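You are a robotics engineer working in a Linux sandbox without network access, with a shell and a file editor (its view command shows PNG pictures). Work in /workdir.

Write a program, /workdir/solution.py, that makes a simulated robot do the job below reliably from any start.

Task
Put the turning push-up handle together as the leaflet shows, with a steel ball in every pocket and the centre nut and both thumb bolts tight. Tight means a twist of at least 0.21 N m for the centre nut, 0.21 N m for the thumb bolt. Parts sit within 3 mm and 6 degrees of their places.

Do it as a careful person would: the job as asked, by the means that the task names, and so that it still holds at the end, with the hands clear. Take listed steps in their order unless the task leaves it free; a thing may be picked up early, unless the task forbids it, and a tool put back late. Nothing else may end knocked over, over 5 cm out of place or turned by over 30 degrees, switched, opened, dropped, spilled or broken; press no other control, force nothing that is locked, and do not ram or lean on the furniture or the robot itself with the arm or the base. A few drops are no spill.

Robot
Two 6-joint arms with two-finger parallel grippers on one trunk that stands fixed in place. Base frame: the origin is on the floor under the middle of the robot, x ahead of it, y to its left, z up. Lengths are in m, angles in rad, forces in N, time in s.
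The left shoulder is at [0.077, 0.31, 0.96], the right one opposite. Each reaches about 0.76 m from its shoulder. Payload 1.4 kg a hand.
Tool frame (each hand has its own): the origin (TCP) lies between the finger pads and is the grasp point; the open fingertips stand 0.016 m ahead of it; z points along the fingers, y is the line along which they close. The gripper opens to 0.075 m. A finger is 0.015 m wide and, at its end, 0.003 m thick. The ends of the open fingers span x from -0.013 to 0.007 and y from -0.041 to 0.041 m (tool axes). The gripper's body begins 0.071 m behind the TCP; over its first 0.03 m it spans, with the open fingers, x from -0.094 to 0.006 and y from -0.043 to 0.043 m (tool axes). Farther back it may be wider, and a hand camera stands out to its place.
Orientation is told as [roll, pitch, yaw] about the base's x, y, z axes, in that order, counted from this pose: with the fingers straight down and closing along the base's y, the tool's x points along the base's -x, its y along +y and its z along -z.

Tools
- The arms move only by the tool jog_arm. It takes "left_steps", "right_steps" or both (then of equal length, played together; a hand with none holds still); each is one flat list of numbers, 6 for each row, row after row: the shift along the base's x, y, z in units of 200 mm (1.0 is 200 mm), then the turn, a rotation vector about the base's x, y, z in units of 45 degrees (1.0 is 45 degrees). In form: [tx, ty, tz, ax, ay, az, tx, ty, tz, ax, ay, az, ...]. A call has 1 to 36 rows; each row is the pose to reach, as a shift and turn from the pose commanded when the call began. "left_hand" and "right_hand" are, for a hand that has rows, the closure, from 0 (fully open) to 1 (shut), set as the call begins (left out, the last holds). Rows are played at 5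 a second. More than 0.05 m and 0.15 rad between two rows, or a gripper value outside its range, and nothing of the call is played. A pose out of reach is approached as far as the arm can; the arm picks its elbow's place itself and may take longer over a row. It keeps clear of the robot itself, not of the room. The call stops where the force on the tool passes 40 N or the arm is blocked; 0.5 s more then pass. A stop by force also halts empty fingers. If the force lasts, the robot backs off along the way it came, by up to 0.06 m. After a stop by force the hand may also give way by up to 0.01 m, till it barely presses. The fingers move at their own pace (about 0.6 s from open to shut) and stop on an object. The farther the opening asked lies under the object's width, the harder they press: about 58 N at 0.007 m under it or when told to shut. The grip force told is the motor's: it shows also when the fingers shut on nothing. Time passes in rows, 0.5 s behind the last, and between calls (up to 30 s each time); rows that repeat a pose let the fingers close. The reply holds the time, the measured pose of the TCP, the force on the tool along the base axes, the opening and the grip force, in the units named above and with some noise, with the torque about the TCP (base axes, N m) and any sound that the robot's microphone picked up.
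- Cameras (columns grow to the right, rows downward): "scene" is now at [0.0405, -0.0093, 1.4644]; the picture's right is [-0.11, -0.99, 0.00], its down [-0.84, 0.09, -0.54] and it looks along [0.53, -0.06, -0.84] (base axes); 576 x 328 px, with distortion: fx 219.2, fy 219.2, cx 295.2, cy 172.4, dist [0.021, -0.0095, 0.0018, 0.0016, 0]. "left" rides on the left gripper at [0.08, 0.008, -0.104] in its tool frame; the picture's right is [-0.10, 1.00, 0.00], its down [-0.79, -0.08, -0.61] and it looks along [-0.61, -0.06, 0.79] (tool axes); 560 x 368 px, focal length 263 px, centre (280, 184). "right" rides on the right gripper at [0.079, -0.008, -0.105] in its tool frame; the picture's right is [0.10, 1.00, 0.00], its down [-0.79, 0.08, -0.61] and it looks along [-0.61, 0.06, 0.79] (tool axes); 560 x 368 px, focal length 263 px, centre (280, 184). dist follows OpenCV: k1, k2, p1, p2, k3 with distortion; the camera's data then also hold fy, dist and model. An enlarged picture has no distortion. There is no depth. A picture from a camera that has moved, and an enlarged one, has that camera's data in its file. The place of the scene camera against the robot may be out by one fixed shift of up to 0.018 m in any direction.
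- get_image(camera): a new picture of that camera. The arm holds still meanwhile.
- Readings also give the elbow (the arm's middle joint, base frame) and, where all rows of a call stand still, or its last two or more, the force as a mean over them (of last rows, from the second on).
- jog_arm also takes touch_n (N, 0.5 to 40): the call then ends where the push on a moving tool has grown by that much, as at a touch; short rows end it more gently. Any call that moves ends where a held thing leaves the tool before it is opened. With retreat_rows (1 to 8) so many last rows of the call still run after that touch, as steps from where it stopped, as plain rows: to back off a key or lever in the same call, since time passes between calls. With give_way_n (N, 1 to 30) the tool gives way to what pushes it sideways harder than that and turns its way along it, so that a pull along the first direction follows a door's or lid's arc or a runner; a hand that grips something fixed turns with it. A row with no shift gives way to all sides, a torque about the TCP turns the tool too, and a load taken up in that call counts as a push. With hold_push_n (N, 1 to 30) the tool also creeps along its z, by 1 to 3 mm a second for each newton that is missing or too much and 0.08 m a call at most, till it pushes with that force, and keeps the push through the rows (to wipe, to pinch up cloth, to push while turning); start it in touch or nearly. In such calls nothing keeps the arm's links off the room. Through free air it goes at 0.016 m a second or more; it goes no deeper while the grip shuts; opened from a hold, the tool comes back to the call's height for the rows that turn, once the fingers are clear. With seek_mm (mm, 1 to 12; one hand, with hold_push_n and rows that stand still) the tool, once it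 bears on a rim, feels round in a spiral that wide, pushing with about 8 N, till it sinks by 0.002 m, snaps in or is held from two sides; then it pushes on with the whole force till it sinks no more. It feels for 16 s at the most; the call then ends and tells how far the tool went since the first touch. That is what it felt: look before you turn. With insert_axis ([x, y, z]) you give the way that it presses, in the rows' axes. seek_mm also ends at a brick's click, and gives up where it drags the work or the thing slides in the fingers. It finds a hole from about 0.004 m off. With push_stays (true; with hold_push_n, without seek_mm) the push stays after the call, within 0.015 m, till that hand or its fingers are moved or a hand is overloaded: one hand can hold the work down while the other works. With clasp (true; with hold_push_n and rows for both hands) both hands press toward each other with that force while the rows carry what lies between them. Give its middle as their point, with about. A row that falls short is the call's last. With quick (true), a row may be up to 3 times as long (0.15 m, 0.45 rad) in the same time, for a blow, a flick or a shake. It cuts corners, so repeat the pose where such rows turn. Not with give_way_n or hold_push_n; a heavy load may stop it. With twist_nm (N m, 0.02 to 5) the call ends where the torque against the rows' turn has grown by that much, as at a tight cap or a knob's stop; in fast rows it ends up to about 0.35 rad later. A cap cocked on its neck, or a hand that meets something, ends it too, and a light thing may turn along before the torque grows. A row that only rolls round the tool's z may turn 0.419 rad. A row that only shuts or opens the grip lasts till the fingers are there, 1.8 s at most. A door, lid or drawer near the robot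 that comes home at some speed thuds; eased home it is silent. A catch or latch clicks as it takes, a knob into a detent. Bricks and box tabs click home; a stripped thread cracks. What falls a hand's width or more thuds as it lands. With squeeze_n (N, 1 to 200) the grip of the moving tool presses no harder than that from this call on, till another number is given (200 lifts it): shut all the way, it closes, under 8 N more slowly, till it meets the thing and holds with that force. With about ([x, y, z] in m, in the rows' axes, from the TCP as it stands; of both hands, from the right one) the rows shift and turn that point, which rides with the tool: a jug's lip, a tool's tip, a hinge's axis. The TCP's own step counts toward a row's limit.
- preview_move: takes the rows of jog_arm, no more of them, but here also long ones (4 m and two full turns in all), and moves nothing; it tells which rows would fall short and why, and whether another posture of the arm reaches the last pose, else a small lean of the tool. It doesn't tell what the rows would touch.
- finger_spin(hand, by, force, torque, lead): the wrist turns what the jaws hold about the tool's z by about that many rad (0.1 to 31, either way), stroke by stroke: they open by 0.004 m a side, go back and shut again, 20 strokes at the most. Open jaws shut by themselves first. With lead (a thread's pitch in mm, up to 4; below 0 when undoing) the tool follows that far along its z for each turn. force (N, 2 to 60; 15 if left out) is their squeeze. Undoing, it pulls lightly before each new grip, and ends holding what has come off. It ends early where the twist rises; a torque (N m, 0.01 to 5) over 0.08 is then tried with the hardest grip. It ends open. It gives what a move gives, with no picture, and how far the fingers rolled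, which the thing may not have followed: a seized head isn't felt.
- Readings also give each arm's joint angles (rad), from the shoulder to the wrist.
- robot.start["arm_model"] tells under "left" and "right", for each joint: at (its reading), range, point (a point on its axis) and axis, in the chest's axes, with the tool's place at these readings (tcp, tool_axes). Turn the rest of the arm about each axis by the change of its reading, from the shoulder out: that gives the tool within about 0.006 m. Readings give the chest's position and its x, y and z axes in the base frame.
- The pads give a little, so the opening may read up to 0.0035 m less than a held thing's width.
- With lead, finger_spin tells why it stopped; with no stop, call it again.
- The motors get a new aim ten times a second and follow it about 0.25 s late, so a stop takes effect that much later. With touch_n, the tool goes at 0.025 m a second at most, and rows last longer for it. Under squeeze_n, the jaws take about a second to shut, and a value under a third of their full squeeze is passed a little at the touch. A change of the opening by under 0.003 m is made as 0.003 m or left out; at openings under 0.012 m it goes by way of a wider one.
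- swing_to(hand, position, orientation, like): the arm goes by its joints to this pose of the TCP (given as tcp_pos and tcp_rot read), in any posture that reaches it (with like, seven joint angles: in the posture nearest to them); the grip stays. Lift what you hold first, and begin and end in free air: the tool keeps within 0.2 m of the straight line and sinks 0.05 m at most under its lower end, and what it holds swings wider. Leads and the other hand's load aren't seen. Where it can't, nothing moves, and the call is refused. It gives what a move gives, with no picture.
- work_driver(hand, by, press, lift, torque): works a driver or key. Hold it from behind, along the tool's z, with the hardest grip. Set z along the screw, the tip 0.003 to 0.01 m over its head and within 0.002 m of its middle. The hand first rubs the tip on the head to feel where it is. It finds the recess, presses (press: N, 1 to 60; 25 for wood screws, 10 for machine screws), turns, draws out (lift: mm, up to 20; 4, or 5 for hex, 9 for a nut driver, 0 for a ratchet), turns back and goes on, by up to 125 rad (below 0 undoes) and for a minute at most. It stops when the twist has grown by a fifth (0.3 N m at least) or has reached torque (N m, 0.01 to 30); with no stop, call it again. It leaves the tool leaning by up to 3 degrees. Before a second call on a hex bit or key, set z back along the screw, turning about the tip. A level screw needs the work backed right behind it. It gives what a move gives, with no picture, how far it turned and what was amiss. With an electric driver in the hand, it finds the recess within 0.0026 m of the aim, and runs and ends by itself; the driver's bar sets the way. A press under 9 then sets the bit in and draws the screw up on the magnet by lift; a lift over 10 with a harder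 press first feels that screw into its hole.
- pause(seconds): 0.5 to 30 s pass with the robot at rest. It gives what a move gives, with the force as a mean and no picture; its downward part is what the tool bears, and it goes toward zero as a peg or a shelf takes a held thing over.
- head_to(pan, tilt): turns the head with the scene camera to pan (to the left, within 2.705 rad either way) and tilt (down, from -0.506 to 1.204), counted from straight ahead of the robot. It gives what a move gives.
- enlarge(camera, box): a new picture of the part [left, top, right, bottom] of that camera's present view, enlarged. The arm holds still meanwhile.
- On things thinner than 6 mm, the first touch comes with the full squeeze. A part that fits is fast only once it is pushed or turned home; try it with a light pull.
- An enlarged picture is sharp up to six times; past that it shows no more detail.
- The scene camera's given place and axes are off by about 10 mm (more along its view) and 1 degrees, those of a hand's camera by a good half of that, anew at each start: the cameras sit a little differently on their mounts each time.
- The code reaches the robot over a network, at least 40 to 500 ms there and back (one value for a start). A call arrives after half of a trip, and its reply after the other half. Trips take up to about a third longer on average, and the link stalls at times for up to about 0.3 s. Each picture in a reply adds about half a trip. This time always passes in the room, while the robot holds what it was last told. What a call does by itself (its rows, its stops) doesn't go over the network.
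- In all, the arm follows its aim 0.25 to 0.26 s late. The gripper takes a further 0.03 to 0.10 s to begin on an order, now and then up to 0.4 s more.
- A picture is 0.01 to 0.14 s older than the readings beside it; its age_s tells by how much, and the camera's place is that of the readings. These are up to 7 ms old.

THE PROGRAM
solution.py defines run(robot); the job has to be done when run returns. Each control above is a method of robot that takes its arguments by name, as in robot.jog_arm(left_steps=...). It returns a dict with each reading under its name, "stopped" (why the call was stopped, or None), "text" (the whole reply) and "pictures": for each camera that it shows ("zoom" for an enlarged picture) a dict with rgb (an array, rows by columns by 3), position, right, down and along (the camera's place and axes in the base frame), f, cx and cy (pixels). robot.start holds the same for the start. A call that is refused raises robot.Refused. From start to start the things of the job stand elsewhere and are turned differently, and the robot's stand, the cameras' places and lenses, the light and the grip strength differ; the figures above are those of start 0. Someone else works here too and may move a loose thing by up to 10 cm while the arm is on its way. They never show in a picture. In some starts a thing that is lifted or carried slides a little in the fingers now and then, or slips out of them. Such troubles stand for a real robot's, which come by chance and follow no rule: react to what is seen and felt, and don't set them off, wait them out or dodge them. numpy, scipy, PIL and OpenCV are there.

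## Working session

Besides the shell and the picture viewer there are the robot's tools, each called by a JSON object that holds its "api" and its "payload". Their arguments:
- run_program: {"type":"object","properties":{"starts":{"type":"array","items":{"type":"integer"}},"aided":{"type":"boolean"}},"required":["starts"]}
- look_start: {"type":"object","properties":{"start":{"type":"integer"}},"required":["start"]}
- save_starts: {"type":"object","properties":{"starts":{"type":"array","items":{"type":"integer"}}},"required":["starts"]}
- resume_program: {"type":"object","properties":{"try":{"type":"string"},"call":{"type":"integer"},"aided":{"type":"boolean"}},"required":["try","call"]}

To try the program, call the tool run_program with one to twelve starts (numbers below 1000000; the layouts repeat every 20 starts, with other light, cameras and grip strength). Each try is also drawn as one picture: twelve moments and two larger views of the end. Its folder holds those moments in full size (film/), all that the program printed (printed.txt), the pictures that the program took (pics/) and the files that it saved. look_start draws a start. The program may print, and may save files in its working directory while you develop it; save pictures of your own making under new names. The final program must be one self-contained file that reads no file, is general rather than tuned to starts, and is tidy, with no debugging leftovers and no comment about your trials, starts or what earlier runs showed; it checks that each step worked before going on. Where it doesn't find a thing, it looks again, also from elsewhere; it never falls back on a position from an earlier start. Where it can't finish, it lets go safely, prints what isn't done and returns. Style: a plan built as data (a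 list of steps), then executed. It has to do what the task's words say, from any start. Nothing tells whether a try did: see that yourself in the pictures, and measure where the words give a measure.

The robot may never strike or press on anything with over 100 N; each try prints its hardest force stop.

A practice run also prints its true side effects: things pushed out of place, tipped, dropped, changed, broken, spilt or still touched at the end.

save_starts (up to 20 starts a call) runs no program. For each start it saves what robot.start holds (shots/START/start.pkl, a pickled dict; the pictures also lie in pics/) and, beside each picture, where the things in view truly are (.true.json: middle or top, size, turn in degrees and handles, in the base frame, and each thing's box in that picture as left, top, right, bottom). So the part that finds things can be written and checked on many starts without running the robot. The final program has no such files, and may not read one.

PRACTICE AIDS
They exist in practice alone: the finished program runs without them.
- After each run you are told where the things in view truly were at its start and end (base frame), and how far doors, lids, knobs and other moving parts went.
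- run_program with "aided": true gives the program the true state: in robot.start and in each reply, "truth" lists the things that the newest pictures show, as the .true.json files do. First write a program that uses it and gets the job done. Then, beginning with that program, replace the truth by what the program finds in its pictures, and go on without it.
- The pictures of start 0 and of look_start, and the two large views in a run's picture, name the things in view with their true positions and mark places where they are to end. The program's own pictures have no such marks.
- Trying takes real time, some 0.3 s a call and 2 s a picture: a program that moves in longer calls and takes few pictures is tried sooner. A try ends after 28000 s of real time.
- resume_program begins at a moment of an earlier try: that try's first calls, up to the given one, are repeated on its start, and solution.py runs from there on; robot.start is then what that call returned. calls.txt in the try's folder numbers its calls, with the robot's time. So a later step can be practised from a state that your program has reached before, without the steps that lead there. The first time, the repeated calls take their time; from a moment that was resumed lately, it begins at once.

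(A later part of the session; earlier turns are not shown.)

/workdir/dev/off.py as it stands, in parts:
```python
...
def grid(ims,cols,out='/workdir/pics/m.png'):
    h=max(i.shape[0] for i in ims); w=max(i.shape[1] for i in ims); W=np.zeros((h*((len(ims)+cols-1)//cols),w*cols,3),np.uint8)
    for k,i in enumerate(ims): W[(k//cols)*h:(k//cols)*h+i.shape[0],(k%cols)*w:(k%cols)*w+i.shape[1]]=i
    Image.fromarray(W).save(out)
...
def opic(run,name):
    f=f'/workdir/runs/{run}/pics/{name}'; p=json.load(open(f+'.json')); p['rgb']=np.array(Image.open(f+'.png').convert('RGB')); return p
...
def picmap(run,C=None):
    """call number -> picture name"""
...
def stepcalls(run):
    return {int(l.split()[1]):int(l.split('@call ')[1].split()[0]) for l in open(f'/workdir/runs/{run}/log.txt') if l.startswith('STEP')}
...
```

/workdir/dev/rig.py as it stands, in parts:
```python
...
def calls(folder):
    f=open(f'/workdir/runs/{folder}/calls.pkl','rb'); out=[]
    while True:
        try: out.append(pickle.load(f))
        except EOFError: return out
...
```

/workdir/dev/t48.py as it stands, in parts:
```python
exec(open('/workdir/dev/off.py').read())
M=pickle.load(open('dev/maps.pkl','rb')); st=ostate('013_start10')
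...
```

```bash
cd /workdir; cat > dev/t50.py <<'E'
exec(open('/workdir/dev/off.py').read())
ims=[]
for s,cnt in ((8,4),(18,3),(14,4),(15,5)):
    run=f'056_start{s}'; C=calls(run); PM=picmap(run,C); n0=stepcalls(run)[17]
    ns=[n for n in sorted(PM) if n>n0 and C[n][0]=='enlarge' and C[n][1]['camera']!='scene'][:cnt]
    for n in ns:
        im=opic(run,PM[n])['rgb']; im=cv2.resize(im,(420,276),interpolation=cv2.INTER_AREA); cv2.putText(im,f'{s}:{n}',(4,14),0,0.5,(255,255,0),1); ims.append(im)
grid(ims,4)
E
python dev/t50.py; cat src/c_parts.py | sed -n 1,189p
```

```text
# ---------------------------------------------------------------- the parts

POCKETS = [0.052 * rz(k * np.pi / 3)[:, 0] for k in range(6)]
PLATE_TOP, STUD_STEP, STUD_TOP = 0.012, 0.038, 0.054
BALL_RADIUS = 0.008
SOCKET_X, SOCKET_FLOOR, SOCKET_TOP = 0.055, 0.017, 0.0255
SHOULDER, SPIGOT_TOP = 0.055, 0.061
BAR_HALF = 0.0077
BOLT_SHANK, BOLT_LENGTH = 0.0753, 0.091
ALONG_X = pose(ry(np.pi / 2))


@dataclass(eq=False)
class Kind:
    name: str
    shape: Shape
    solids: list        # frame, half sizes and whether it is a cylinder along z
    height: float       # of its middle over its origin
    radius: float       # of a sphere round it
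    fold: int           # its symmetry about z, 0 for a round part
    clear: float = 0.5  # the share of its edges that a true fit finds


def cylinder(r, z0, z1, x=0.0, y=0.0, frame=np.eye(4)):
    return frame @ pose(p=(x, y, (z0 + z1) / 2)), np.array([r, r, (z1 - z0) / 2]), True


def brick(low, high):
    return pose(p=np.add(low, high) / 2), np.subtract(high, low) / 2, False


def base_kind():
    shape = Shape().tube(0, 0.0797, 0.0023, 0.011)
    for x, y, _ in POCKETS:
        shape.tube(0.0085, 0.0123, PLATE_TOP, 0.0166, x, y)
    shape.tube(0, 0.0059, PLATE_TOP, STUD_STEP, rims=False).circle(0, 0, STUD_STEP, 0.0059)
    shape.tube(0, 0.004, STUD_STEP, STUD_TOP, rims=False).circle(0, 0, STUD_TOP, 0.003)
    solids = [cylinder(0.08, 0, PLATE_TOP), cylinder(0.006, 0, STUD_TOP)]
    return Kind("base", shape, solids + [cylinder(0.0123, 0, 0.0166, x, y) for x, y, _ in POCKETS], 0.012, 0.082, 6)


def ball_kind():
    shape = Shape()
    shape.sphere = 0.0079
    return Kind("ball", shape, [cylinder(BALL_RADIUS, -BALL_RADIUS, BALL_RADIUS)], 0, 0.008, 0, 0.35)


def disc_kind():
    shape, solids = Shape().tube(0.01055, 0.074, 0, 0.008), [cylinder(0.074, 0, 0.008)]
    for x in (SOCKET_X, -SOCKET_X):
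        shape.tube(0, 0.0159, 0.008, SOCKET_FLOOR, x, rims=False)
        shape.tube(0.0116, 0.0159, SOCKET_FLOOR, SOCKET_TOP, x, rims=False)
        shape.circle(x, 0, SOCKET_TOP, 0.0159).circle(x, 0, SOCKET_TOP, 0.0116, 1, -1).circle(x, 0, 0.008, 0.0159, -1)
        shape.circle(x, 0, SOCKET_FLOOR, 0.0032, 1, -1).circle(x, 0, SOCKET_FLOOR, 0.0116, -1, -1)
        solids.append(cylinder(0.016, 0, SOCKET_TOP, x))
    return Kind("disc", shape, solids, 0.01, 0.076, 2, 0.5)


def bar_kind():
    x = np.linspace(-0.0402, 0.0402, 21)
    r = 0.0148 + 0.0013 * np.cos(x / 0.0402 * np.pi / 2)
    shape, solids = Shape().flank(x[1:-1], r[1:-1], ALONG_X), [cylinder(0.0163, -0.04, 0.04, frame=ALONG_X)]
    shape.hull([rx(a) @ (u, v, 0) for u, v in zip(x[::5], r[::5]) for a in np.arange(16) * np.pi / 8])
    for side in (1, -1):
        ends = sorted((side * 0.0402, side * 0.0698))
        low, high = (ends[0], -0.0129, -BAR_HALF), (ends[1], 0.0129, BAR_HALF)
        shape.box(low, high)
        for face in (1, -1):
            shape.circle(side * SOCKET_X, 0, face * BAR_HALF, 0.0068, face, 0.0)
        solids.append(brick(low, high))
    return Kind("bar", shape, solids, 0, 0.072, 2)


def bolt_kind():
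    shape = Shape().star(0.01392, 0.0008, 0.0794, BOLT_LENGTH).tube(0, 0.0104, BOLT_SHANK, 0.0794)
    shape.tube(0, 0.0028, 0.002, BOLT_SHANK, rims=False).circle(0, 0, 0.0004, 0.0015, -1)
    solids = [cylinder(0.003, 0, BOLT_SHANK), cylinder(0.0145, 0.079, BOLT_LENGTH), cylinder(0.0103, 0.075, 0.08)]
    return Kind("bolt", shape, solids, BOLT_LENGTH / 2, 0.049, 6, 0.45)


def fixture_kind(name, boxes, rings=()):
    shape = Shape()
    for low, high in boxes:
        shape.box(low, high)
    for x, y in rings:
        shape.tube(0.0083, 0.011, 0.008, 0.011, x, y)
    solids = [brick(*box) for box in boxes] + [cylinder(0.011, 0, 0.011, x, y) for x, y in rings]
    return Kind(name, shape, solids, boxes[-1][1][2] / 2, norm(boxes[0][1]), 2, 0.4)


BASE, BALL, DISC, BAR, BOLT = base_kind(), ball_kind(), disc_kind(), bar_kind(), bolt_kind()
BUSH = Kind("bush", Shape().tube(0.0065, 0.00985, 0, 0.026), [cylinder(0.01, 0, 0.026)], 0.013, 0.017, 0, 0.6)
NUT = Kind("nut", Shape().star(0.0149, 0.0009, 0.0049, 0.0159).circle(0, 0, 0.0159, 0.004, 1, -1),
           [cylinder(0.0155, 0, 0.0166)], 0.0083, 0.018, 6)
UPRIGHT = Kind("upright", Shape().tube(0, 0.01088, 0, SHOULDER).tube(0.00365, 0.0061, SHOULDER, SPIGOT_TOP),
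               [cylinder(0.011, 0, SHOULDER), cylinder(0.006, 0, SPIGOT_TOP)], 0.0305, 0.033, 0, 0.45)
TRAY_RINGS = list(itertools.product((-0.036, 0, 0.036), (-0.02, 0.02)))
TRAY = fixture_kind("tray", [((-0.057, -0.041, 0), (0.057, 0.041, 0.008))], TRAY_RINGS)
REST = fixture_kind("rest", [((-0.075, -0.02, 0), (0.075, 0.02, 0.003)),
                             ((-0.072, -0.016, 0.003), (-0.044, 0.016, 0.014)),
                             ((0.044, -0.016, 0.003), (0.072, 0.016, 0.014))])
BLOCK = fixture_kind("block", [((-0.055, -0.018, 0), (0.055, 0.018, 0.045))])
BLOCK.shape.circle(0.035, 0, 0.045, 0.0037, 1, 0).circle(-0.035, 0, 0.045, 0.0037, 1, 0)


@dataclass(eq=False)
class Thing:
    kind: Kind
    pose: np.ndarray    # None while a hand holds it

    @property
    def middle(self):
        return apply(self.pose, self.kind.height * EZ)

    @property
    def axis(self):
        return self.pose[:3, 0 if self.kind is BAR else 2]

    def solids(self):
        return [(self.pose @ frame, half, is_round) for frame, half, is_round in self.kind.solids]


@functools.cache
def skin(kind):
    """Points on a part's surface."""
    points = []
    for frame, half, is_round in kind.solids:
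        count = 16 if half[0] > 0.03 else 6
        ring = [rz(a)[:2, 0] for a in np.arange(count) * 2 * np.pi / count] if is_round else \
            list(itertools.product((-1, 1), repeat=2))
        heights = np.linspace(-1, 1, 2 + int(half[2] / 0.012))
        points += [apply(frame, half * (x, y, z)) for x, y in ring for z in heights]
    return np.array(points)


def distance_to(solids, P):
    """Signed distance of points from the nearest of the solids."""
    flat = P.reshape(-1, 3).astype(np.float32)
    best = np.full(len(flat), 1.0, np.float32)
    low, high = flat.min(0, initial=9), flat.max(0, initial=-9)
    for T, half, is_round in solids:
        if norm(np.clip(T[:3, 3], low, high) - T[:3, 3]) > norm(half) + 0.12:
            continue
        Q = abs((flat - T[:3, 3].astype(np.float32)) @ T[:3, :3].astype(np.float32))
        a, b, c = (Q[:, k] - np.float32(half[k]) for k in range(3))
        if is_round:
            a, b = np.hypot(Q[:, 0], Q[:, 1]) - np.float32(half[0]), np.float32(-1)
        outside = np.sqrt(np.maximum(a, 0) ** 2 + np.maximum(b, 0) ** 2 + np.maximum(c, 0) ** 2)
        np.minimum(best, outside + np.minimum(np.maximum(np.maximum(a, b), c), 0), out=best)
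    return best.reshape(P.shape[:-1])


# ---------------------------------------------------------------- the gripper

FULL_GAP = 0.075
FINGER_FRONT = 0.0066
FINGER = np.array([(0.016, -0.005, 0.003), (0.008, -0.012, 0.0042), (0.0, -0.0195, 0.0057),    # z, back edge's x
                   (-0.01, -0.028, 0.0075), (-0.021, -0.038, 0.012), (-0.0325, -0.049, 0.017),  # and thickness
                   (-0.045, -0.07, 0.022), (-0.058, -0.094, 0.026)])


def finger_points(gap, side):
    return np.array([(x, side * (gap / 2 + y), z) for z, back, thick in FINGER
                     for x in np.linspace(back, FINGER_FRONT, 3 if z > -0.03 else 5) for y in (0, thick)])


@functools.lru_cache(64)
def finger_shape(gap):
    """The fingers' solids, and those of their edges that the hand's camera sees sharply."""
    lines = [((0.0067, 0.00303, 0.0145), (0.0067, 0.00707, -0.008)),
             ((0.00693, 0.00866, -0.014), (0.00693, 0.01668, -0.033)),
             ((-0.0053, -0.00008, 0.0155), (-0.02961, 0.00065, -0.0115)),
             ((0.0056, -0.00008, 0.016), (-0.0038, -0.00008, 0.016)),
             ((0.0066, 0, 0.016), (0.0066, 0.0018, 0.016))]
    edges, solids = Shape(), Shape()
    for side in (1, -1):
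        for line in lines:
            edges.line(*(np.array(line) + (0, gap / 2, 0)) * (1, side, 1))
        points = finger_points(gap, side)
        solids.hull(points[points[:, 2] > -0.015]).hull(points[points[:, 2] < -0.005])
    return edges, solids


def hand_spheres(gap):
    """Centres (tool frame) and radii that cover the fingers, the gripper's body and its camera."""
    fingers = np.vstack([finger_points(gap, side) for side in (1, -1)])
    body = [(x, y, z, 0.02) for x in (-0.076, -0.044, -0.012) for y in (-0.03, 0, 0.03) for z in (-0.088, -0.12)]
    camera = [(0.083, 0, -0.121, 0.02), (0.077, 0, -0.107, 0.014), (0.055, 0, -0.125, 0.02), (0.025, 0, -0.13, 0.02)]
    return np.vstack([np.c_[fingers, np.zeros(len(fingers))], body, camera, [(-0.044, 0, -0.155, 0.05)]])
```

View /workdir/pics/m.png

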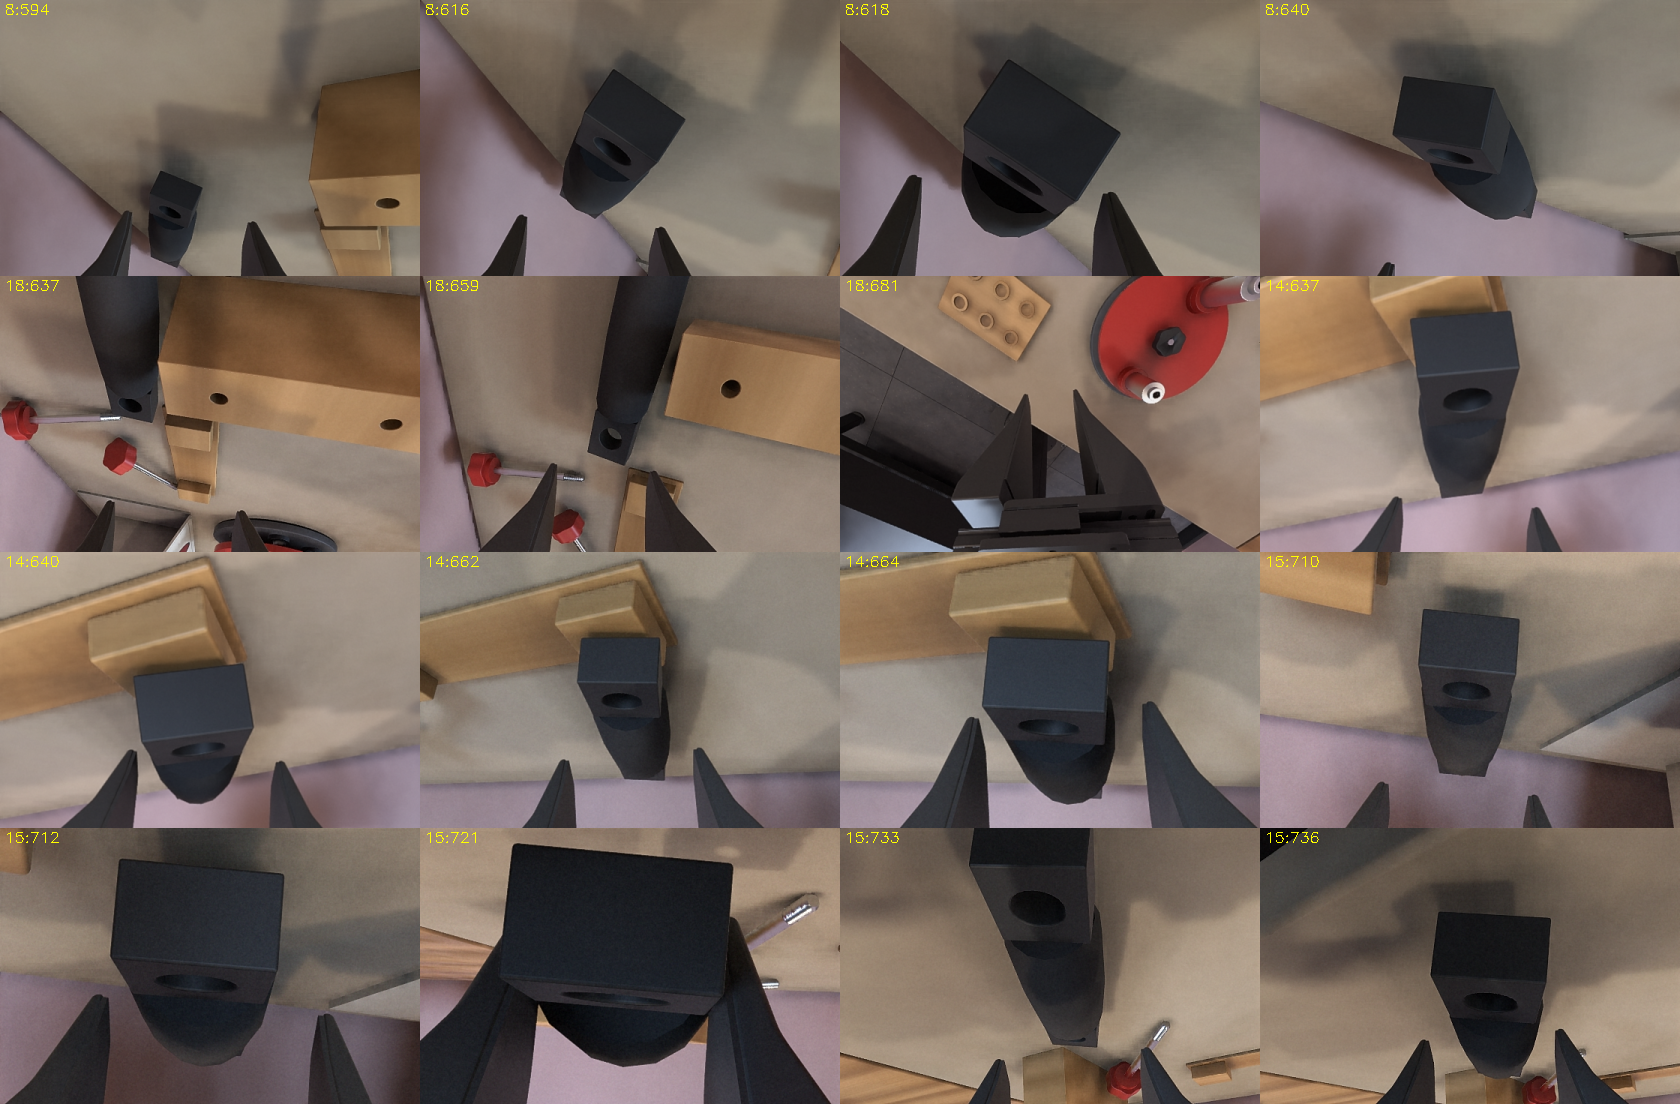

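```bash
cd /workdir; cat src/d_fit.py
```

```text
# ---------------------------------------------------------------- pictures and model fitting

class View:
    """One picture with its camera's pose and the things known to stand in its way."""

    def __init__(self, picture, camera=None, screens=()):
        self.rgb = np.ascontiguousarray(picture["rgb"][..., :3])
        self.f, self.centre = picture["f"], np.array([picture["cx"], picture["cy"]]) - 0.5
        self.size = np.array(self.rgb.shape[1::-1])
        U, _, V = np.linalg.svd(np.c_[picture["right"], picture["down"], picture["along"]])
        self.told = pose(U @ V, picture["position"])
        self.camera = self.told if camera is None else camera
        self.screens = list(screens)
        self.tones = cv2.GaussianBlur(np.log(self.rgb.astype(np.float32) + 20), (0, 0), 0.8)
        self._slopes = None

    def pixels(self, P):
        Q = apply(inv(self.camera), P)
        return self.f * Q[..., :2] / np.maximum(Q[..., 2:], 1e-3) + self.centre

    def rays(self, uv):
        xy = (np.asarray(uv, float) - self.centre) / self.f
        return unit(np.concatenate([xy, np.ones_like(xy[..., :1])], -1)) @ self.camera[:3, :3].T

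    def on_level(self, uv, z):
        rays, eye = self.rays(uv), self.camera[:3, 3]
        return eye + rays * (z - eye[2]) / np.minimum(rays[..., 2:], -1e-3)

    def scale(self, point):
        """Pixels to the metre at a point."""
        return self.f / norm(point - self.camera[:3, 3])

    def crop(self, point, span):
        """The part of the picture within `span` of a point."""
        middle, half = self.pixels(point), span * self.scale(point)
        (x0, y0), (x1, y1) = np.clip([middle - half, middle + half], (0, 0), self.size - 12).astype(int)
        right, down, along, position = self.camera[:3].T
        return View(dict(rgb=self.rgb[y0:y1 + 12, x0:x1 + 12], f=self.f, cx=self.centre[0] + 0.5 - x0,
                         cy=self.centre[1] + 0.5 - y0, right=right, down=down, along=along, position=position),
                    screens=self.screens)

    def shows(self, P, screens=(), border=4):
        uv = self.pixels(P)
        shown = ((uv > border) & (uv < self.size - 1 - border)).all(1)
        for shape, T in self.screens + list(screens):
            if shown.any():
                local = inv(T)
                shown[shown] = ~shape.hides(apply(local, self.camera[:3, 3]), apply(local, P[shown]), -0.0006)
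        return shown

    def trace(self, shape, T, screens=(), spacing=5):
        """Points, pixels and pixel normals of the edges that a part at T should show."""
        eye = apply(inv(T), self.camera[:3, 3])
        P, along = shape.outline(eye, spacing / self.scale(T[:3, 3]))
        free = ~shape.hides(eye, P)
        P, along = apply(T, P[free]), along[free] @ T[:3, :3].T
        shown = self.shows(P, screens)
        P, uv = P[shown], self.pixels(P[shown])
        along = unit(self.pixels(P + 1e-4 * along[shown]) - uv)
        return P, uv, np.c_[along[:, 1], -along[:, 0]]

    def colours(self, uv, image=None):
        uv = np.asarray(uv, np.float32)
        return cv2.remap(self.tones if image is None else image, uv[..., 0], uv[..., 1],
                         cv2.INTER_LINEAR, borderMode=cv2.BORDER_REPLICATE)

    def find_edges(self, uv, normal, spread):
        """Distance along each normal to the likeliest edge, and how clear that edge is."""
        reach = int(min(3 * spread + 2, 40))
        steps, along = np.arange(-reach - 1, reach + 2), np.c_[-normal[:, 1], normal[:, 0]]
        line = sum(self.colours((uv + t * along)[:, None] + steps[:, None] * normal[:, None])
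                   for t in (-1.5, 0, 1.5))
        slope = np.linalg.norm(line[:, 2:] - line[:, :-2], axis=2) / 6
        inner = slope[:, 1:-1]
        peaks = np.where((inner >= slope[:, 2:]) & (inner > slope[:, :-2]), inner, 0)
        best = (peaks / (peaks + 0.06) * np.exp(-0.5 * (steps[2:-2] / (1.5 * spread)) ** 2)).argmax(1)
        rows = np.arange(len(uv))
        a, b, c = (slope[rows, best + k] for k in range(3))
        distance = steps[2:-2][best] + np.clip(0.5 * (a - c) / np.minimum(a - 2 * b + c, -1e-6), -0.5, 0.5)
        return distance, np.where(peaks[rows, best] > 0, b * b / (b * b + 0.025 ** 2), 0)

    def slopes(self):
        """Edge strength in eight directions."""
        if self._slopes is None:
            gx, gy = (cv2.Sobel(self.tones, cv2.CV_32F, k, 1 - k, scale=1 / 8) for k in (1, 0))
            xx, xy, yy = (gx * gx).sum(2), (gx * gy).sum(2), (gy * gy).sum(2)
            strength = [np.sqrt(np.maximum(c * c * xx + 2 * c * s * xy + s * s * yy, 0))
                        for c, s in ((float(np.cos(a)), float(np.sin(a))) for a in np.arange(8) * np.pi / 8)]
            clear = [np.maximum(strength[k] - strength[k - 4], 0) for k in range(8)]
            self._slopes = [cv2.GaussianBlur(g / (g + 0.04), (0, 0), 1.5) for g in clear]
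        return self._slopes

    def best_shift(self, uv, normal, reach):
        """The shift in the picture that lays these edges best on the picture's, and its score."""
        bins = np.round(np.arctan2(normal[:, 1], normal[:, 0]) / (np.pi / 8)).astype(int) % 8
        padded = [cv2.copyMakeBorder(g, reach, reach, reach, reach, cv2.BORDER_CONSTANT) for g in self.slopes()]
        score = np.zeros((2 * reach + 1,) * 2, np.float32)
        for (x, y), k in zip(np.round(uv).astype(int), bins):
            score += padded[k][y:y + 2 * reach + 1, x:x + 2 * reach + 1]
        y, x = np.unravel_index(score.argmax(), score.shape)
        return np.array([x - reach, y - reach]), float(score.max()) / max(len(uv), 1)


@dataclass
class Fit:
    pose: np.ndarray
    quality: float                  # share of the expected edges that were found in place
    count: int                      # edge points that were expected
    weight: np.ndarray = None       # information about the shift and turn


def belief(shift, turn, axes=np.eye(3)):
    """Information matrix from the spreads of a shift and a turn along given axes."""
    A = np.kron(np.eye(2), axes)
    spreads = np.r_[np.broadcast_to(shift, 3), np.broadcast_to(turn, 3)]
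    return A @ np.diag(spreads ** -2.0) @ A.T


def fit(views, shape, T, prior, anchor=None, screens=(), spreads=(6, 4, 3, 2, 1.5, 1, 1)):
    """Moves a part's pose till its edges lie on the pictures', held to `anchor` by `prior`."""
    anchor = T if anchor is None else anchor
    shapes = shape if isinstance(shape, list) else [shape] * len(views)
    for spread in spreads:
        rates, distances, weights = [], [], []
        for view, model in zip(views, shapes):
            P, uv, normal = view.trace(model, T, screens)
            if len(P):
                distance, weight = view.find_edges(uv, normal, spread)
                rate = np.stack([((view.pixels(P + 1e-5 * e) - uv) * normal).sum(1) for e in np.eye(3)], 1) / 1e-5
                rates.append(np.c_[rate, np.cross(P - T[:3, 3], rate)])
                distances.append(distance)
                weights.append(weight)
        if sum(map(len, rates)) < 8:
            return Fit(T, 0.0, 0, np.zeros((6, 6)))
        J, distance, weight = np.vstack(rates), np.concatenate(distances), np.concatenate(weights)
        x, pull = np.zeros(6), prior @ offset(T, anchor)
        for _ in range(4):
            trust = weight / (1 + ((distance - J @ x) / spread) ** 2) ** 2 / (4 * spread ** 2)
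            H = J.T @ (J * trust[:, None])
            x = np.linalg.solve(H + prior, J.T @ (trust * distance) + pull)
        T = moved(T, x)
    found = weight * (abs(distance - J @ x) < 1.5)
    return Fit(T, float(found.mean()), len(found), H)


def slide(view, shape, T, reach, screens=(), rise=0.01):
    """Shifts a part by up to `reach` to where its edges show; `rise` is the doubt in its height against that in its place."""
    P, uv, normal = view.trace(shape, T, screens)
    if len(P) < 8:
        return T, 0.0
    middle = P.mean(0)
    shift, score = view.best_shift(uv, normal, int(np.clip(reach * view.scale(middle), 2, 150)))
    ray, to_eye = view.rays(view.pixels(middle) + shift), view.camera[:3, 3] - middle
    weighted = ray * (1, 1, rise ** -2)
    return shifted(T, to_eye - ray * (to_eye @ weighted) / (ray @ weighted)), score


def best_fit(views, shape, T, prior, screens=(), tries=16, enough=0.86):
    """Fits from T and from poses drawn round it, since an edge model can settle on the wrong edges."""
    chance, spread = np.random.default_rng(0), np.linalg.cholesky(np.linalg.inv(prior))
    best = fit(views, shape, T, prior, screens=screens)
    for attempt in range(tries):
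        if best.quality > enough:
            break
        start = moved(best.pose if attempt % 2 else T, spread @ chance.normal(0, 0.8, 6))
        best = max(best, fit(views, shape, start, prior, T, screens), key=lambda found: found.quality)
    return best
```

```bash
cd /workdir; cat src/j_survey.py
```

```text
# ---------------------------------------------------------------- finding things on the table

MAP_PIXEL = 0.0008
MAP_LOW, MAP_HIGH = np.array([0.1, -0.72]), np.array([0.86, 0.72])


def overhead(views):
    """Joins pictures taken from one point into one that looks straight down on the table."""
    eye = views[0].camera[:3, 3]
    height, width = np.round((MAP_HIGH - MAP_LOW) / MAP_PIXEL).astype(int)
    rows, columns = np.mgrid[:height, :width].astype(np.float32)
    ground = np.stack([MAP_HIGH[0] - rows * MAP_PIXEL, MAP_HIGH[1] - columns * MAP_PIXEL, TABLE_Z + 0 * rows], -1)
    total, weights = np.zeros((height, width, 3), np.float32), np.full((height, width), 1e-9, np.float32)
    for view in views:
        uv = view.pixels(ground).astype(np.float32)
        weight = (np.clip(np.minimum(uv, view.size - 1 - uv).min(-1), 0, 40) * (view.f / 1000) ** 6).astype(np.float32)
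        total += weight[..., None] * view.colours(uv, view.rgb)
        weights += weight
    cy, cx = (MAP_HIGH - eye[:2]) / MAP_PIXEL + 0.5
    return View(dict(rgb=(total / weights[..., None]).astype(np.uint8), f=(eye[2] - TABLE_Z) / MAP_PIXEL, cx=cx, cy=cy,
                     right=-EY, down=-EX, along=-EZ, position=eye))


def hue_masks(view):
    """Where the picture has each of the colours that matter, judged against the table's."""
    tones = view.tones
    light, red, yellow = tones.mean(2), tones[..., 0] - tones[..., 1], tones[..., 1] - tones[..., 2]
    beige = (abs(yellow - 0.175) < 0.09) & (abs(red - 0.17) < 0.15) & (light > 4.2)
    if beige.sum() < 500:
        raise Trouble("no table in the picture")
    for _ in range(2):
        light, red, yellow = (channel - np.median(channel[beige]) for channel in (light, red, yellow))
        beige = (abs(yellow) < 0.06) & (abs(red) < 0.06) & (light > -0.7)
    neutral = (yellow < -0.07) & (red < 0.25) & view.rgb.any(2)
    smooth = cv2.GaussianBlur(light, (0, 0), 1.5)
    return dict(table=beige, red=red > 0.35, wood=(yellow > 0.08) & (yellow < 0.3) & (red < 0.35), bronze=yellow > 0.29,
                dark=(red < 0.1) & (neutral & (smooth < -0.2) | (smooth < -0.7)), steel=neutral & (smooth > -0.33),
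                white=neutral & (red < -0.035) & (light > 0.0))


def disk(radius):
    return cv2.getStructuringElement(cv2.MORPH_ELLIPSE, (2 * int(radius / MAP_PIXEL) + 1,) * 2)


def largest_patch(mask):
    """Convex outline of the largest patch in a mask, without its thin offshoots."""
    solid = ndimage.binary_fill_holes(np.pad(cv2.morphologyEx(mask.astype(np.uint8), cv2.MORPH_CLOSE, disk(0.002)),
                                             ((1, 0), (0, 0)), constant_values=1))[1:]
    solid = cv2.morphologyEx(solid.astype(np.uint8), cv2.MORPH_OPEN, disk(0.008))
    outlines = cv2.findContours(solid, cv2.RETR_EXTERNAL, cv2.CHAIN_APPROX_SIMPLE)[0]
    return cv2.convexHull(max(outlines, key=cv2.contourArea))[:, 0] if outlines else None


def silhouette(solids, project, size, grow=0.0):
    mask = np.zeros(size[::-1], np.uint8)
    for frame, half, is_round in solids:
        ring = [rz(a)[:2, 0] for a in np.arange(24) * np.pi / 12] if is_round else itertools.product((-1, 1), repeat=2)
        P = apply(frame, [(half + grow) * (x, y, z) for x, y in ring for z in (-1, 1)])
        cv2.fillConvexPoly(mask, cv2.convexHull(np.round(8 * project(P)).astype(np.int32)), 1, shift=3)
    return mask > 0


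def rests(turn, height, span, step=10):
    """Poses on the table with one turn, at headings up to `span` degrees."""
    return [pose(rz(yaw * DEG) @ turn, (0, 0, TABLE_Z + height)) for yaw in range(0, span, step)]


UP, FALLEN = np.eye(3), ry(np.pi / 2)
SIGNS = {  # a kind's colour, and for each way it can rest, the solids of that colour and the poses
    BASE: ("dark", [(BASE.solids[:1], rests(UP, 0, 60, 6))]),
    DISC: ("red", [(DISC.solids[:1], rests(UP, 0, 180, 6))]),
    TRAY: ("wood", [(TRAY.solids[:1], rests(UP, 0, 180, 6))]),
    BLOCK: ("wood", [(BLOCK.solids, rests(UP, 0, 180, 6))]),
    BAR: ("dark", [(BAR.solids, sum((rests(rx(roll * DEG), 0.016, 180) for roll in range(0, 180, 30)), []))]),
    REST: ("wood", [(REST.solids, rests(UP, 0, 180, 6))]),
    NUT: ("dark", [([cylinder(0.014, 0.006, 0.0166)], rests(UP, 0, 60, 15))]),
    BOLT: ("red", [(BOLT.solids[1:2], rests(ry(82.5 * DEG), 0.0028, 360, 6))]),
    BUSH: ("bronze", [(BUSH.solids, rests(UP, 0, 1)), (BUSH.solids, rests(FALLEN, 0.01, 180, 15))]),
    UPRIGHT: ("steel", [([cylinder(0.0105, 0.054, 0.058)], rests(UP, 0, 1)),
                        ([cylinder(0.007, 0, SPIGOT_TOP)], rests(FALLEN, 0.011, 360))]),
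    BALL: ("steel", [([cylinder(0.007, -0.001, 0.001)], rests(UP, BALL_RADIUS, 1))]),
}
FIXTURES = (TRAY, BLOCK, REST)
SUPPORTS = (BASE, DISC) + FIXTURES
SURE = 0.22


def play_about(thing, pivot, shifts, turns):
    """Information matrix for a thing that may shift along these vectors and turn about these, round a pivot."""
    spread, lever = np.zeros((6, 6)), np.eye(6)
    spread[:3, :3], spread[3:, 3:] = (np.transpose(vectors) @ vectors for vectors in (shifts, turns))
    lever[:3, 3:] = np.cross(np.eye(3), thing.pose[:3, 3] - pivot).T
    return np.linalg.inv(lever @ spread @ lever.T)


def resting(thing, shift, height):
    """What is believed of a loose thing: it may turn about the vertical and roll, but hardly tip."""
    tip = 0.04 if thing.kind is BOLT else 0.004
    return play_about(thing, thing.middle, np.diag([shift, shift, height]),
                      np.vstack([tip * np.eye(3), 0.1 * EZ, 0.25 * thing.axis]))


def along_sight(T, point, eye, rise):
    """T raised along the line of sight to one of its points."""
    return shifted(T, (eye - point) * rise / (eye - point)[2])


def settled(thing, supports, eye):
    """The pose of a thing, found as if on the table, once it is raised onto what it lies on."""
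    for support in supports if thing.kind not in SUPPORTS else ():
        _, half, is_round = support.kind.solids[0]
        rise = support.pose[2, 3] + 2 * half[2] - TABLE_Z
        if support.kind is REST:
            rise, half = 0.006, np.array([0.025, 0.008]) * (abs(thing.axis @ support.pose[:3, 0]) > 0.98)
        raised = Thing(thing.kind, along_sight(thing.pose, thing.middle, eye, rise))
        x, y, _ = abs(apply(inv(support.pose), raised.middle))
        if np.hypot(x, y) < half[0] if is_round else x < half[0] and y < half[1]:
            return raised.pose
    return thing.pose


class Finder:
    """Finds things in a picture from overhead: by colour and size first, then by their edges."""

    def __init__(self, view, blanks=()):
        self.view, self.masks, self.screens, self.supports = view, hue_masks(view), [], []
        self.blanks = blanks    # things that were looked for in vain
        self.log = []  # DEV
        self.covered, self.region = np.zeros(view.size[::-1], bool), np.ones(view.size[::-1], bool)

    def keep_to(self, table):
        self.region = table.region(self.view, 0.03)
        self.masks["dark"] &= table.region(self.view, -0.002)
        self.masks["steel"] &= table.region(self.view, 0.03, -0.012)

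    def explain(self, thing, grow=0.002):
        """Takes what a known thing accounts for out of the masks."""
        view, kind = self.view, thing.kind
        shadow = silhouette(thing.solids(), view.pixels, view.size, grow)
        for hue in ("wood",) if kind in FIXTURES else ("dark",) if kind is BASE else self.masks:
            self.masks[hue] = self.masks[hue] & ~shadow
        if kind is BASE and shadow.any():
            light = view.tones.mean(2)
            self.masks["steel"] &= ~shadow | (light > np.median(light[shadow]) + 0.22)
            self.masks["steel"] &= ~silhouette(thing.solids()[1:2], view.pixels, view.size, 0.002)
        if kind in SUPPORTS and kind is not REST:
            self.supports.insert(0, thing)
        self.covered |= shadow
        self.screens.append((kind.shape, thing.pose))

    def spots(self, kind, patch, poses, count):
        """Where the kind's colour shows in the outline of the patch: for each spot the share and the poses."""
        mask = self.masks[SIGNS[kind][0]] + np.float32(0.6 * (kind in FIXTURES)) * self.covered
        mask = cv2.resize(mask.astype(np.float32), None, fx=0.5, fy=0.5, interpolation=cv2.INTER_AREA)
        half, shares, known = int((1.1 * kind.radius + 0.008) / MAP_PIXEL / 2), [], {}
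        for T in poses:
            solids, middle = [(T @ frame, *more) for frame, *more in patch], (T @ patch[0][0])[:3, 3]
            heading_matters = kind not in (BASE, DISC, NUT, BOLT)
            key = round(heading(T[:3, 0 if kind is BAR or kind in FIXTURES else 2]), 2) * heading_matters
            if key not in known:
                inner, near, far = (silhouette(solids, lambda P: half - (P - middle)[:, 1::-1] / MAP_PIXEL / 2,
                                               (2 * half + 1,) * 2, grow and grow + 0.08 * patch[0][1].max())
                                    for grow in (0, 0.003, 0.007))
                kernel = inner / inner.sum() - 0.7 * (far & ~near) / (far & ~near).sum()
                known[key] = cv2.filter2D(mask, -1, kernel.astype(np.float32), borderType=cv2.BORDER_CONSTANT)
            shares.append(known[key])
        best = np.max(list(known.values()), 0) * self.region[:2 * len(mask):2, :2 * mask.shape[1]:2]
        for _ in range(count):
            y, x = np.unravel_index(best.argmax(), best.shape)
            if best[y, x] < 0.22:
                break
            middles = [(T, (T @ patch[0][0])[:3, 3]) for T, share in zip(poses, shares) if share[y, x] > 0.85 * best[y, x]]
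            yield float(best[y, x]), [shifted(T, self.view.on_level((2 * x + 0.5, 2 * y + 0.5), middle[2]) - middle)
                                      for T, middle in middles]
            cv2.circle(best, (int(x), int(y)), int(0.55 * half), 0, -1)

    def candidates(self, kind, count, rise=0.0, height=0.004):
        """Scores and things fitted at the likeliest spots, the best first, and how high each seemed to float."""
        found, eye = [], self.view.camera[:3, 3]
        for patch, poses in SIGNS[kind][1]:
            for share, starts in self.spots(kind, patch, [shifted(T, rise * EZ) for T in poses], count):
                starts = [settled(Thing(kind, T), self.supports, eye) for T in starts]
                part = self.view.crop(Thing(kind, starts[0]).middle, 2 * kind.radius + 0.015)
                reach = 0.003 + (0.6 if kind is BLOCK else 0.12) * kind.radius
                starts = sorted((slide(part, kind.shape, T, reach, self.screens) for T in starts), key=lambda start: -start[1])
                best = max((fit([part], kind.shape, T, resting(Thing(kind, T), 0.003, height), screens=self.screens,
                                spreads=(3, 2, 1.5, 1, 1)) for T, _ in starts[:6]), key=lambda found: found.quality)
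                thing = Thing(kind, best.pose)
                afloat = thing.middle[2] - Thing(kind, starts[0][0]).middle[2]
                thing.pose = along_sight(thing.pose, thing.middle, eye, -afloat)
                found.append((share * best.quality, thing, rise + afloat))
        return sorted(found, key=lambda entry: -entry[0])

    def find(self, kind, count):
        things = []
        for score, thing, _ in self.candidates(kind, 3 * count + 2) if count else ():
            doubted = [blank for blank in self.blanks if blank.kind is kind and score < 0.5]
            apart = all(norm(thing.middle - other.middle) > 0.014 for other in things + doubted)
            self.log.append((kind.name, round(score, 2), apart and len(things) < count, thing.middle))  # DEV
            if score > SURE and apart and len(things) < count:
                things.append(thing)
        for thing in things:
            self.explain(thing)
        return things

    def best_score(self, kind):
        return max((entry[0] for entry in self.candidates(kind, 3)), default=0.0)

    def shows_ball(self, base, pocket):
        """Whether a pocket of the base gleams as a ball does against the dark plate."""
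        spots = np.array([r * rz(r + k * np.pi / 6)[:2, 0] for r in (0.25, 0.5, 0.75) for k in range(12)])

        def tones(place):
            point = apply(base.pose, place)
            return self.view.colours(self.view.pixels(point) + BALL_RADIUS * self.view.scale(point) * spots[None]).mean(2)

        plate = np.median([tones(rz(np.pi / 6) @ other + PLATE_TOP * EZ) for other in POCKETS])
        return np.percentile(tones(pocket + (PLATE_TOP + BALL_RADIUS) * EZ), 85) > plate + 0.2

    def find_all(self, counts):
        """So many things of each kind, the large ones first, each on what it lies on."""
        things = []
        for kind in SIGNS:
            if kind is BLOCK and self.best_score(REST) > self.best_score(BLOCK):
                things += self.find(REST, 1)
            things += self.find(kind, counts[kind] - sum(thing.kind is kind for thing in things))
        for bar in (thing for thing in things if thing.kind is BAR):
            bar.pose = settled(bar, [thing for thing in things if thing.kind is REST], self.view.camera[:3, 3])
        return things

    def height_error(self):
        """How much higher than it is the table seems to be, judged by the size of the handle's base."""
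        found = [entry for rise in (-0.04, -0.02, 0, 0.02, 0.04) for entry in self.candidates(BASE, 1, rise, 0.02)]
        if not found:
            raise Trouble("the handle's base isn't in view")
        return max(found, key=lambda entry: entry[0])[2]


class Table:
    """The table's outline, and the furniture round it, from the picture from overhead."""

    def __init__(self, finder):
        view, masks = finder.view, finder.masks
        top = largest_patch(cv2.morphologyEx(masks["table"].astype(np.uint8), cv2.MORPH_OPEN, disk(0.008)))
        if top is None:
            raise Trouble("the table isn't in view")
        corners = view.on_level(cv2.boxPoints(cv2.minAreaRect(top)), TABLE_Z)
        self.pose = standing(corners.mean(0), wrap(heading(corners[1] - corners[0]), np.pi / 2))
        self.half = abs(apply(inv(self.pose), corners[0]))
        depth, width, _ = self.half
        self.furniture = [brick((depth, -2, 0), (depth + 1, 2, 2)),                 # wall
                          brick((-depth - 0.1, width + 0.04, 0), (1, 2, 0.23)),     # tool chest
                          brick((-0.05, -2, 0), (1, -width - 0.06, 0.09))]          # boxes on the side table
        self.leaflet = []
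        sheet = largest_patch(masks["white"])
        if sheet is not None and cv2.contourArea(sheet) * MAP_PIXEL ** 2 > 0.01:
            P = apply(inv(self.pose), view.on_level(sheet, TABLE_Z))
            left, right = P[np.argmax(P @ (-1, 0.3, 0))], P[np.argmax(P @ (-1, -0.3, 0))]
            foot = pose(rz(heading(left - right) - np.pi / 2), (left + right) / 2)
            side = norm(left - right) / 2 + 0.005
            board, plate = brick((-0.003, -side, 0), (0.03, side, 0.32)), brick((0, -side, 0), (0.15, side, 0.003))
            self.leaflet = [(foot @ pose(ry(25 * DEG)) @ board[0], *board[1:]), (foot @ plate[0], *plate[1:])]

    def solids(self):
        return [(self.pose @ frame, *more) for frame, *more in self.furniture + self.leaflet]

    def region(self, view, aside, ahead=0.0):
        """The part of a picture that shows the table top, and so much beyond its edges."""
        frame, half, _ = brick(-self.half - (ahead / 2, aside, 0), self.half + (ahead, aside, 0.001))
        top = silhouette([(self.pose @ frame, half, False)], view.pixels, view.size)
        face = [(self.pose @ frame @ pose(p=(0.002 - half[0], 0, 0)), half * (0.06, 1, 1), False)
                for frame, half, _ in self.leaflet[:1]]
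        foot = [(self.pose @ frame, half + (0, 0.004, 0), False) for frame, half, _ in self.leaflet[1:]]
        return top & ~silhouette(face + foot, view.pixels, view.size)

    def free_spots(self, margin):
        """Points on the table top, well inside its edges."""
        xs, ys = (np.arange(margin - half, half - margin, 0.02) for half in self.half[:2])
        return apply(self.pose, [(x, y, 0) for x in xs for y in ys])


def head_picture(robot):
    """The table as the head's camera sees it, put together from enlarged pictures."""
    robot.head_to(pan=0.0, tilt=1.0)
    whole, tiles = View(robot.get_image(camera="scene")["pictures"]["scene"]), []
    for x, y, span in [(0.52, 0, 0.75)] + list(itertools.product((0.3, 0.49, 0.68), (0.45, 0.15, -0.15, -0.45), [0.22])):
        point = np.array([x, y, TABLE_Z])
        size = whole.size / np.clip(whole.size[0] / 2 / (whole.scale(point) * span), 1, 6)
        corner = np.clip(whole.pixels(point) - size / 2, 0, whole.size - size)
        reply = robot.enlarge(camera="scene", box=np.r_[corner, corner + size].round(2).tolist())
        tiles.append(View(reply["pictures"]["zoom"]))
    return overhead(tiles)
```

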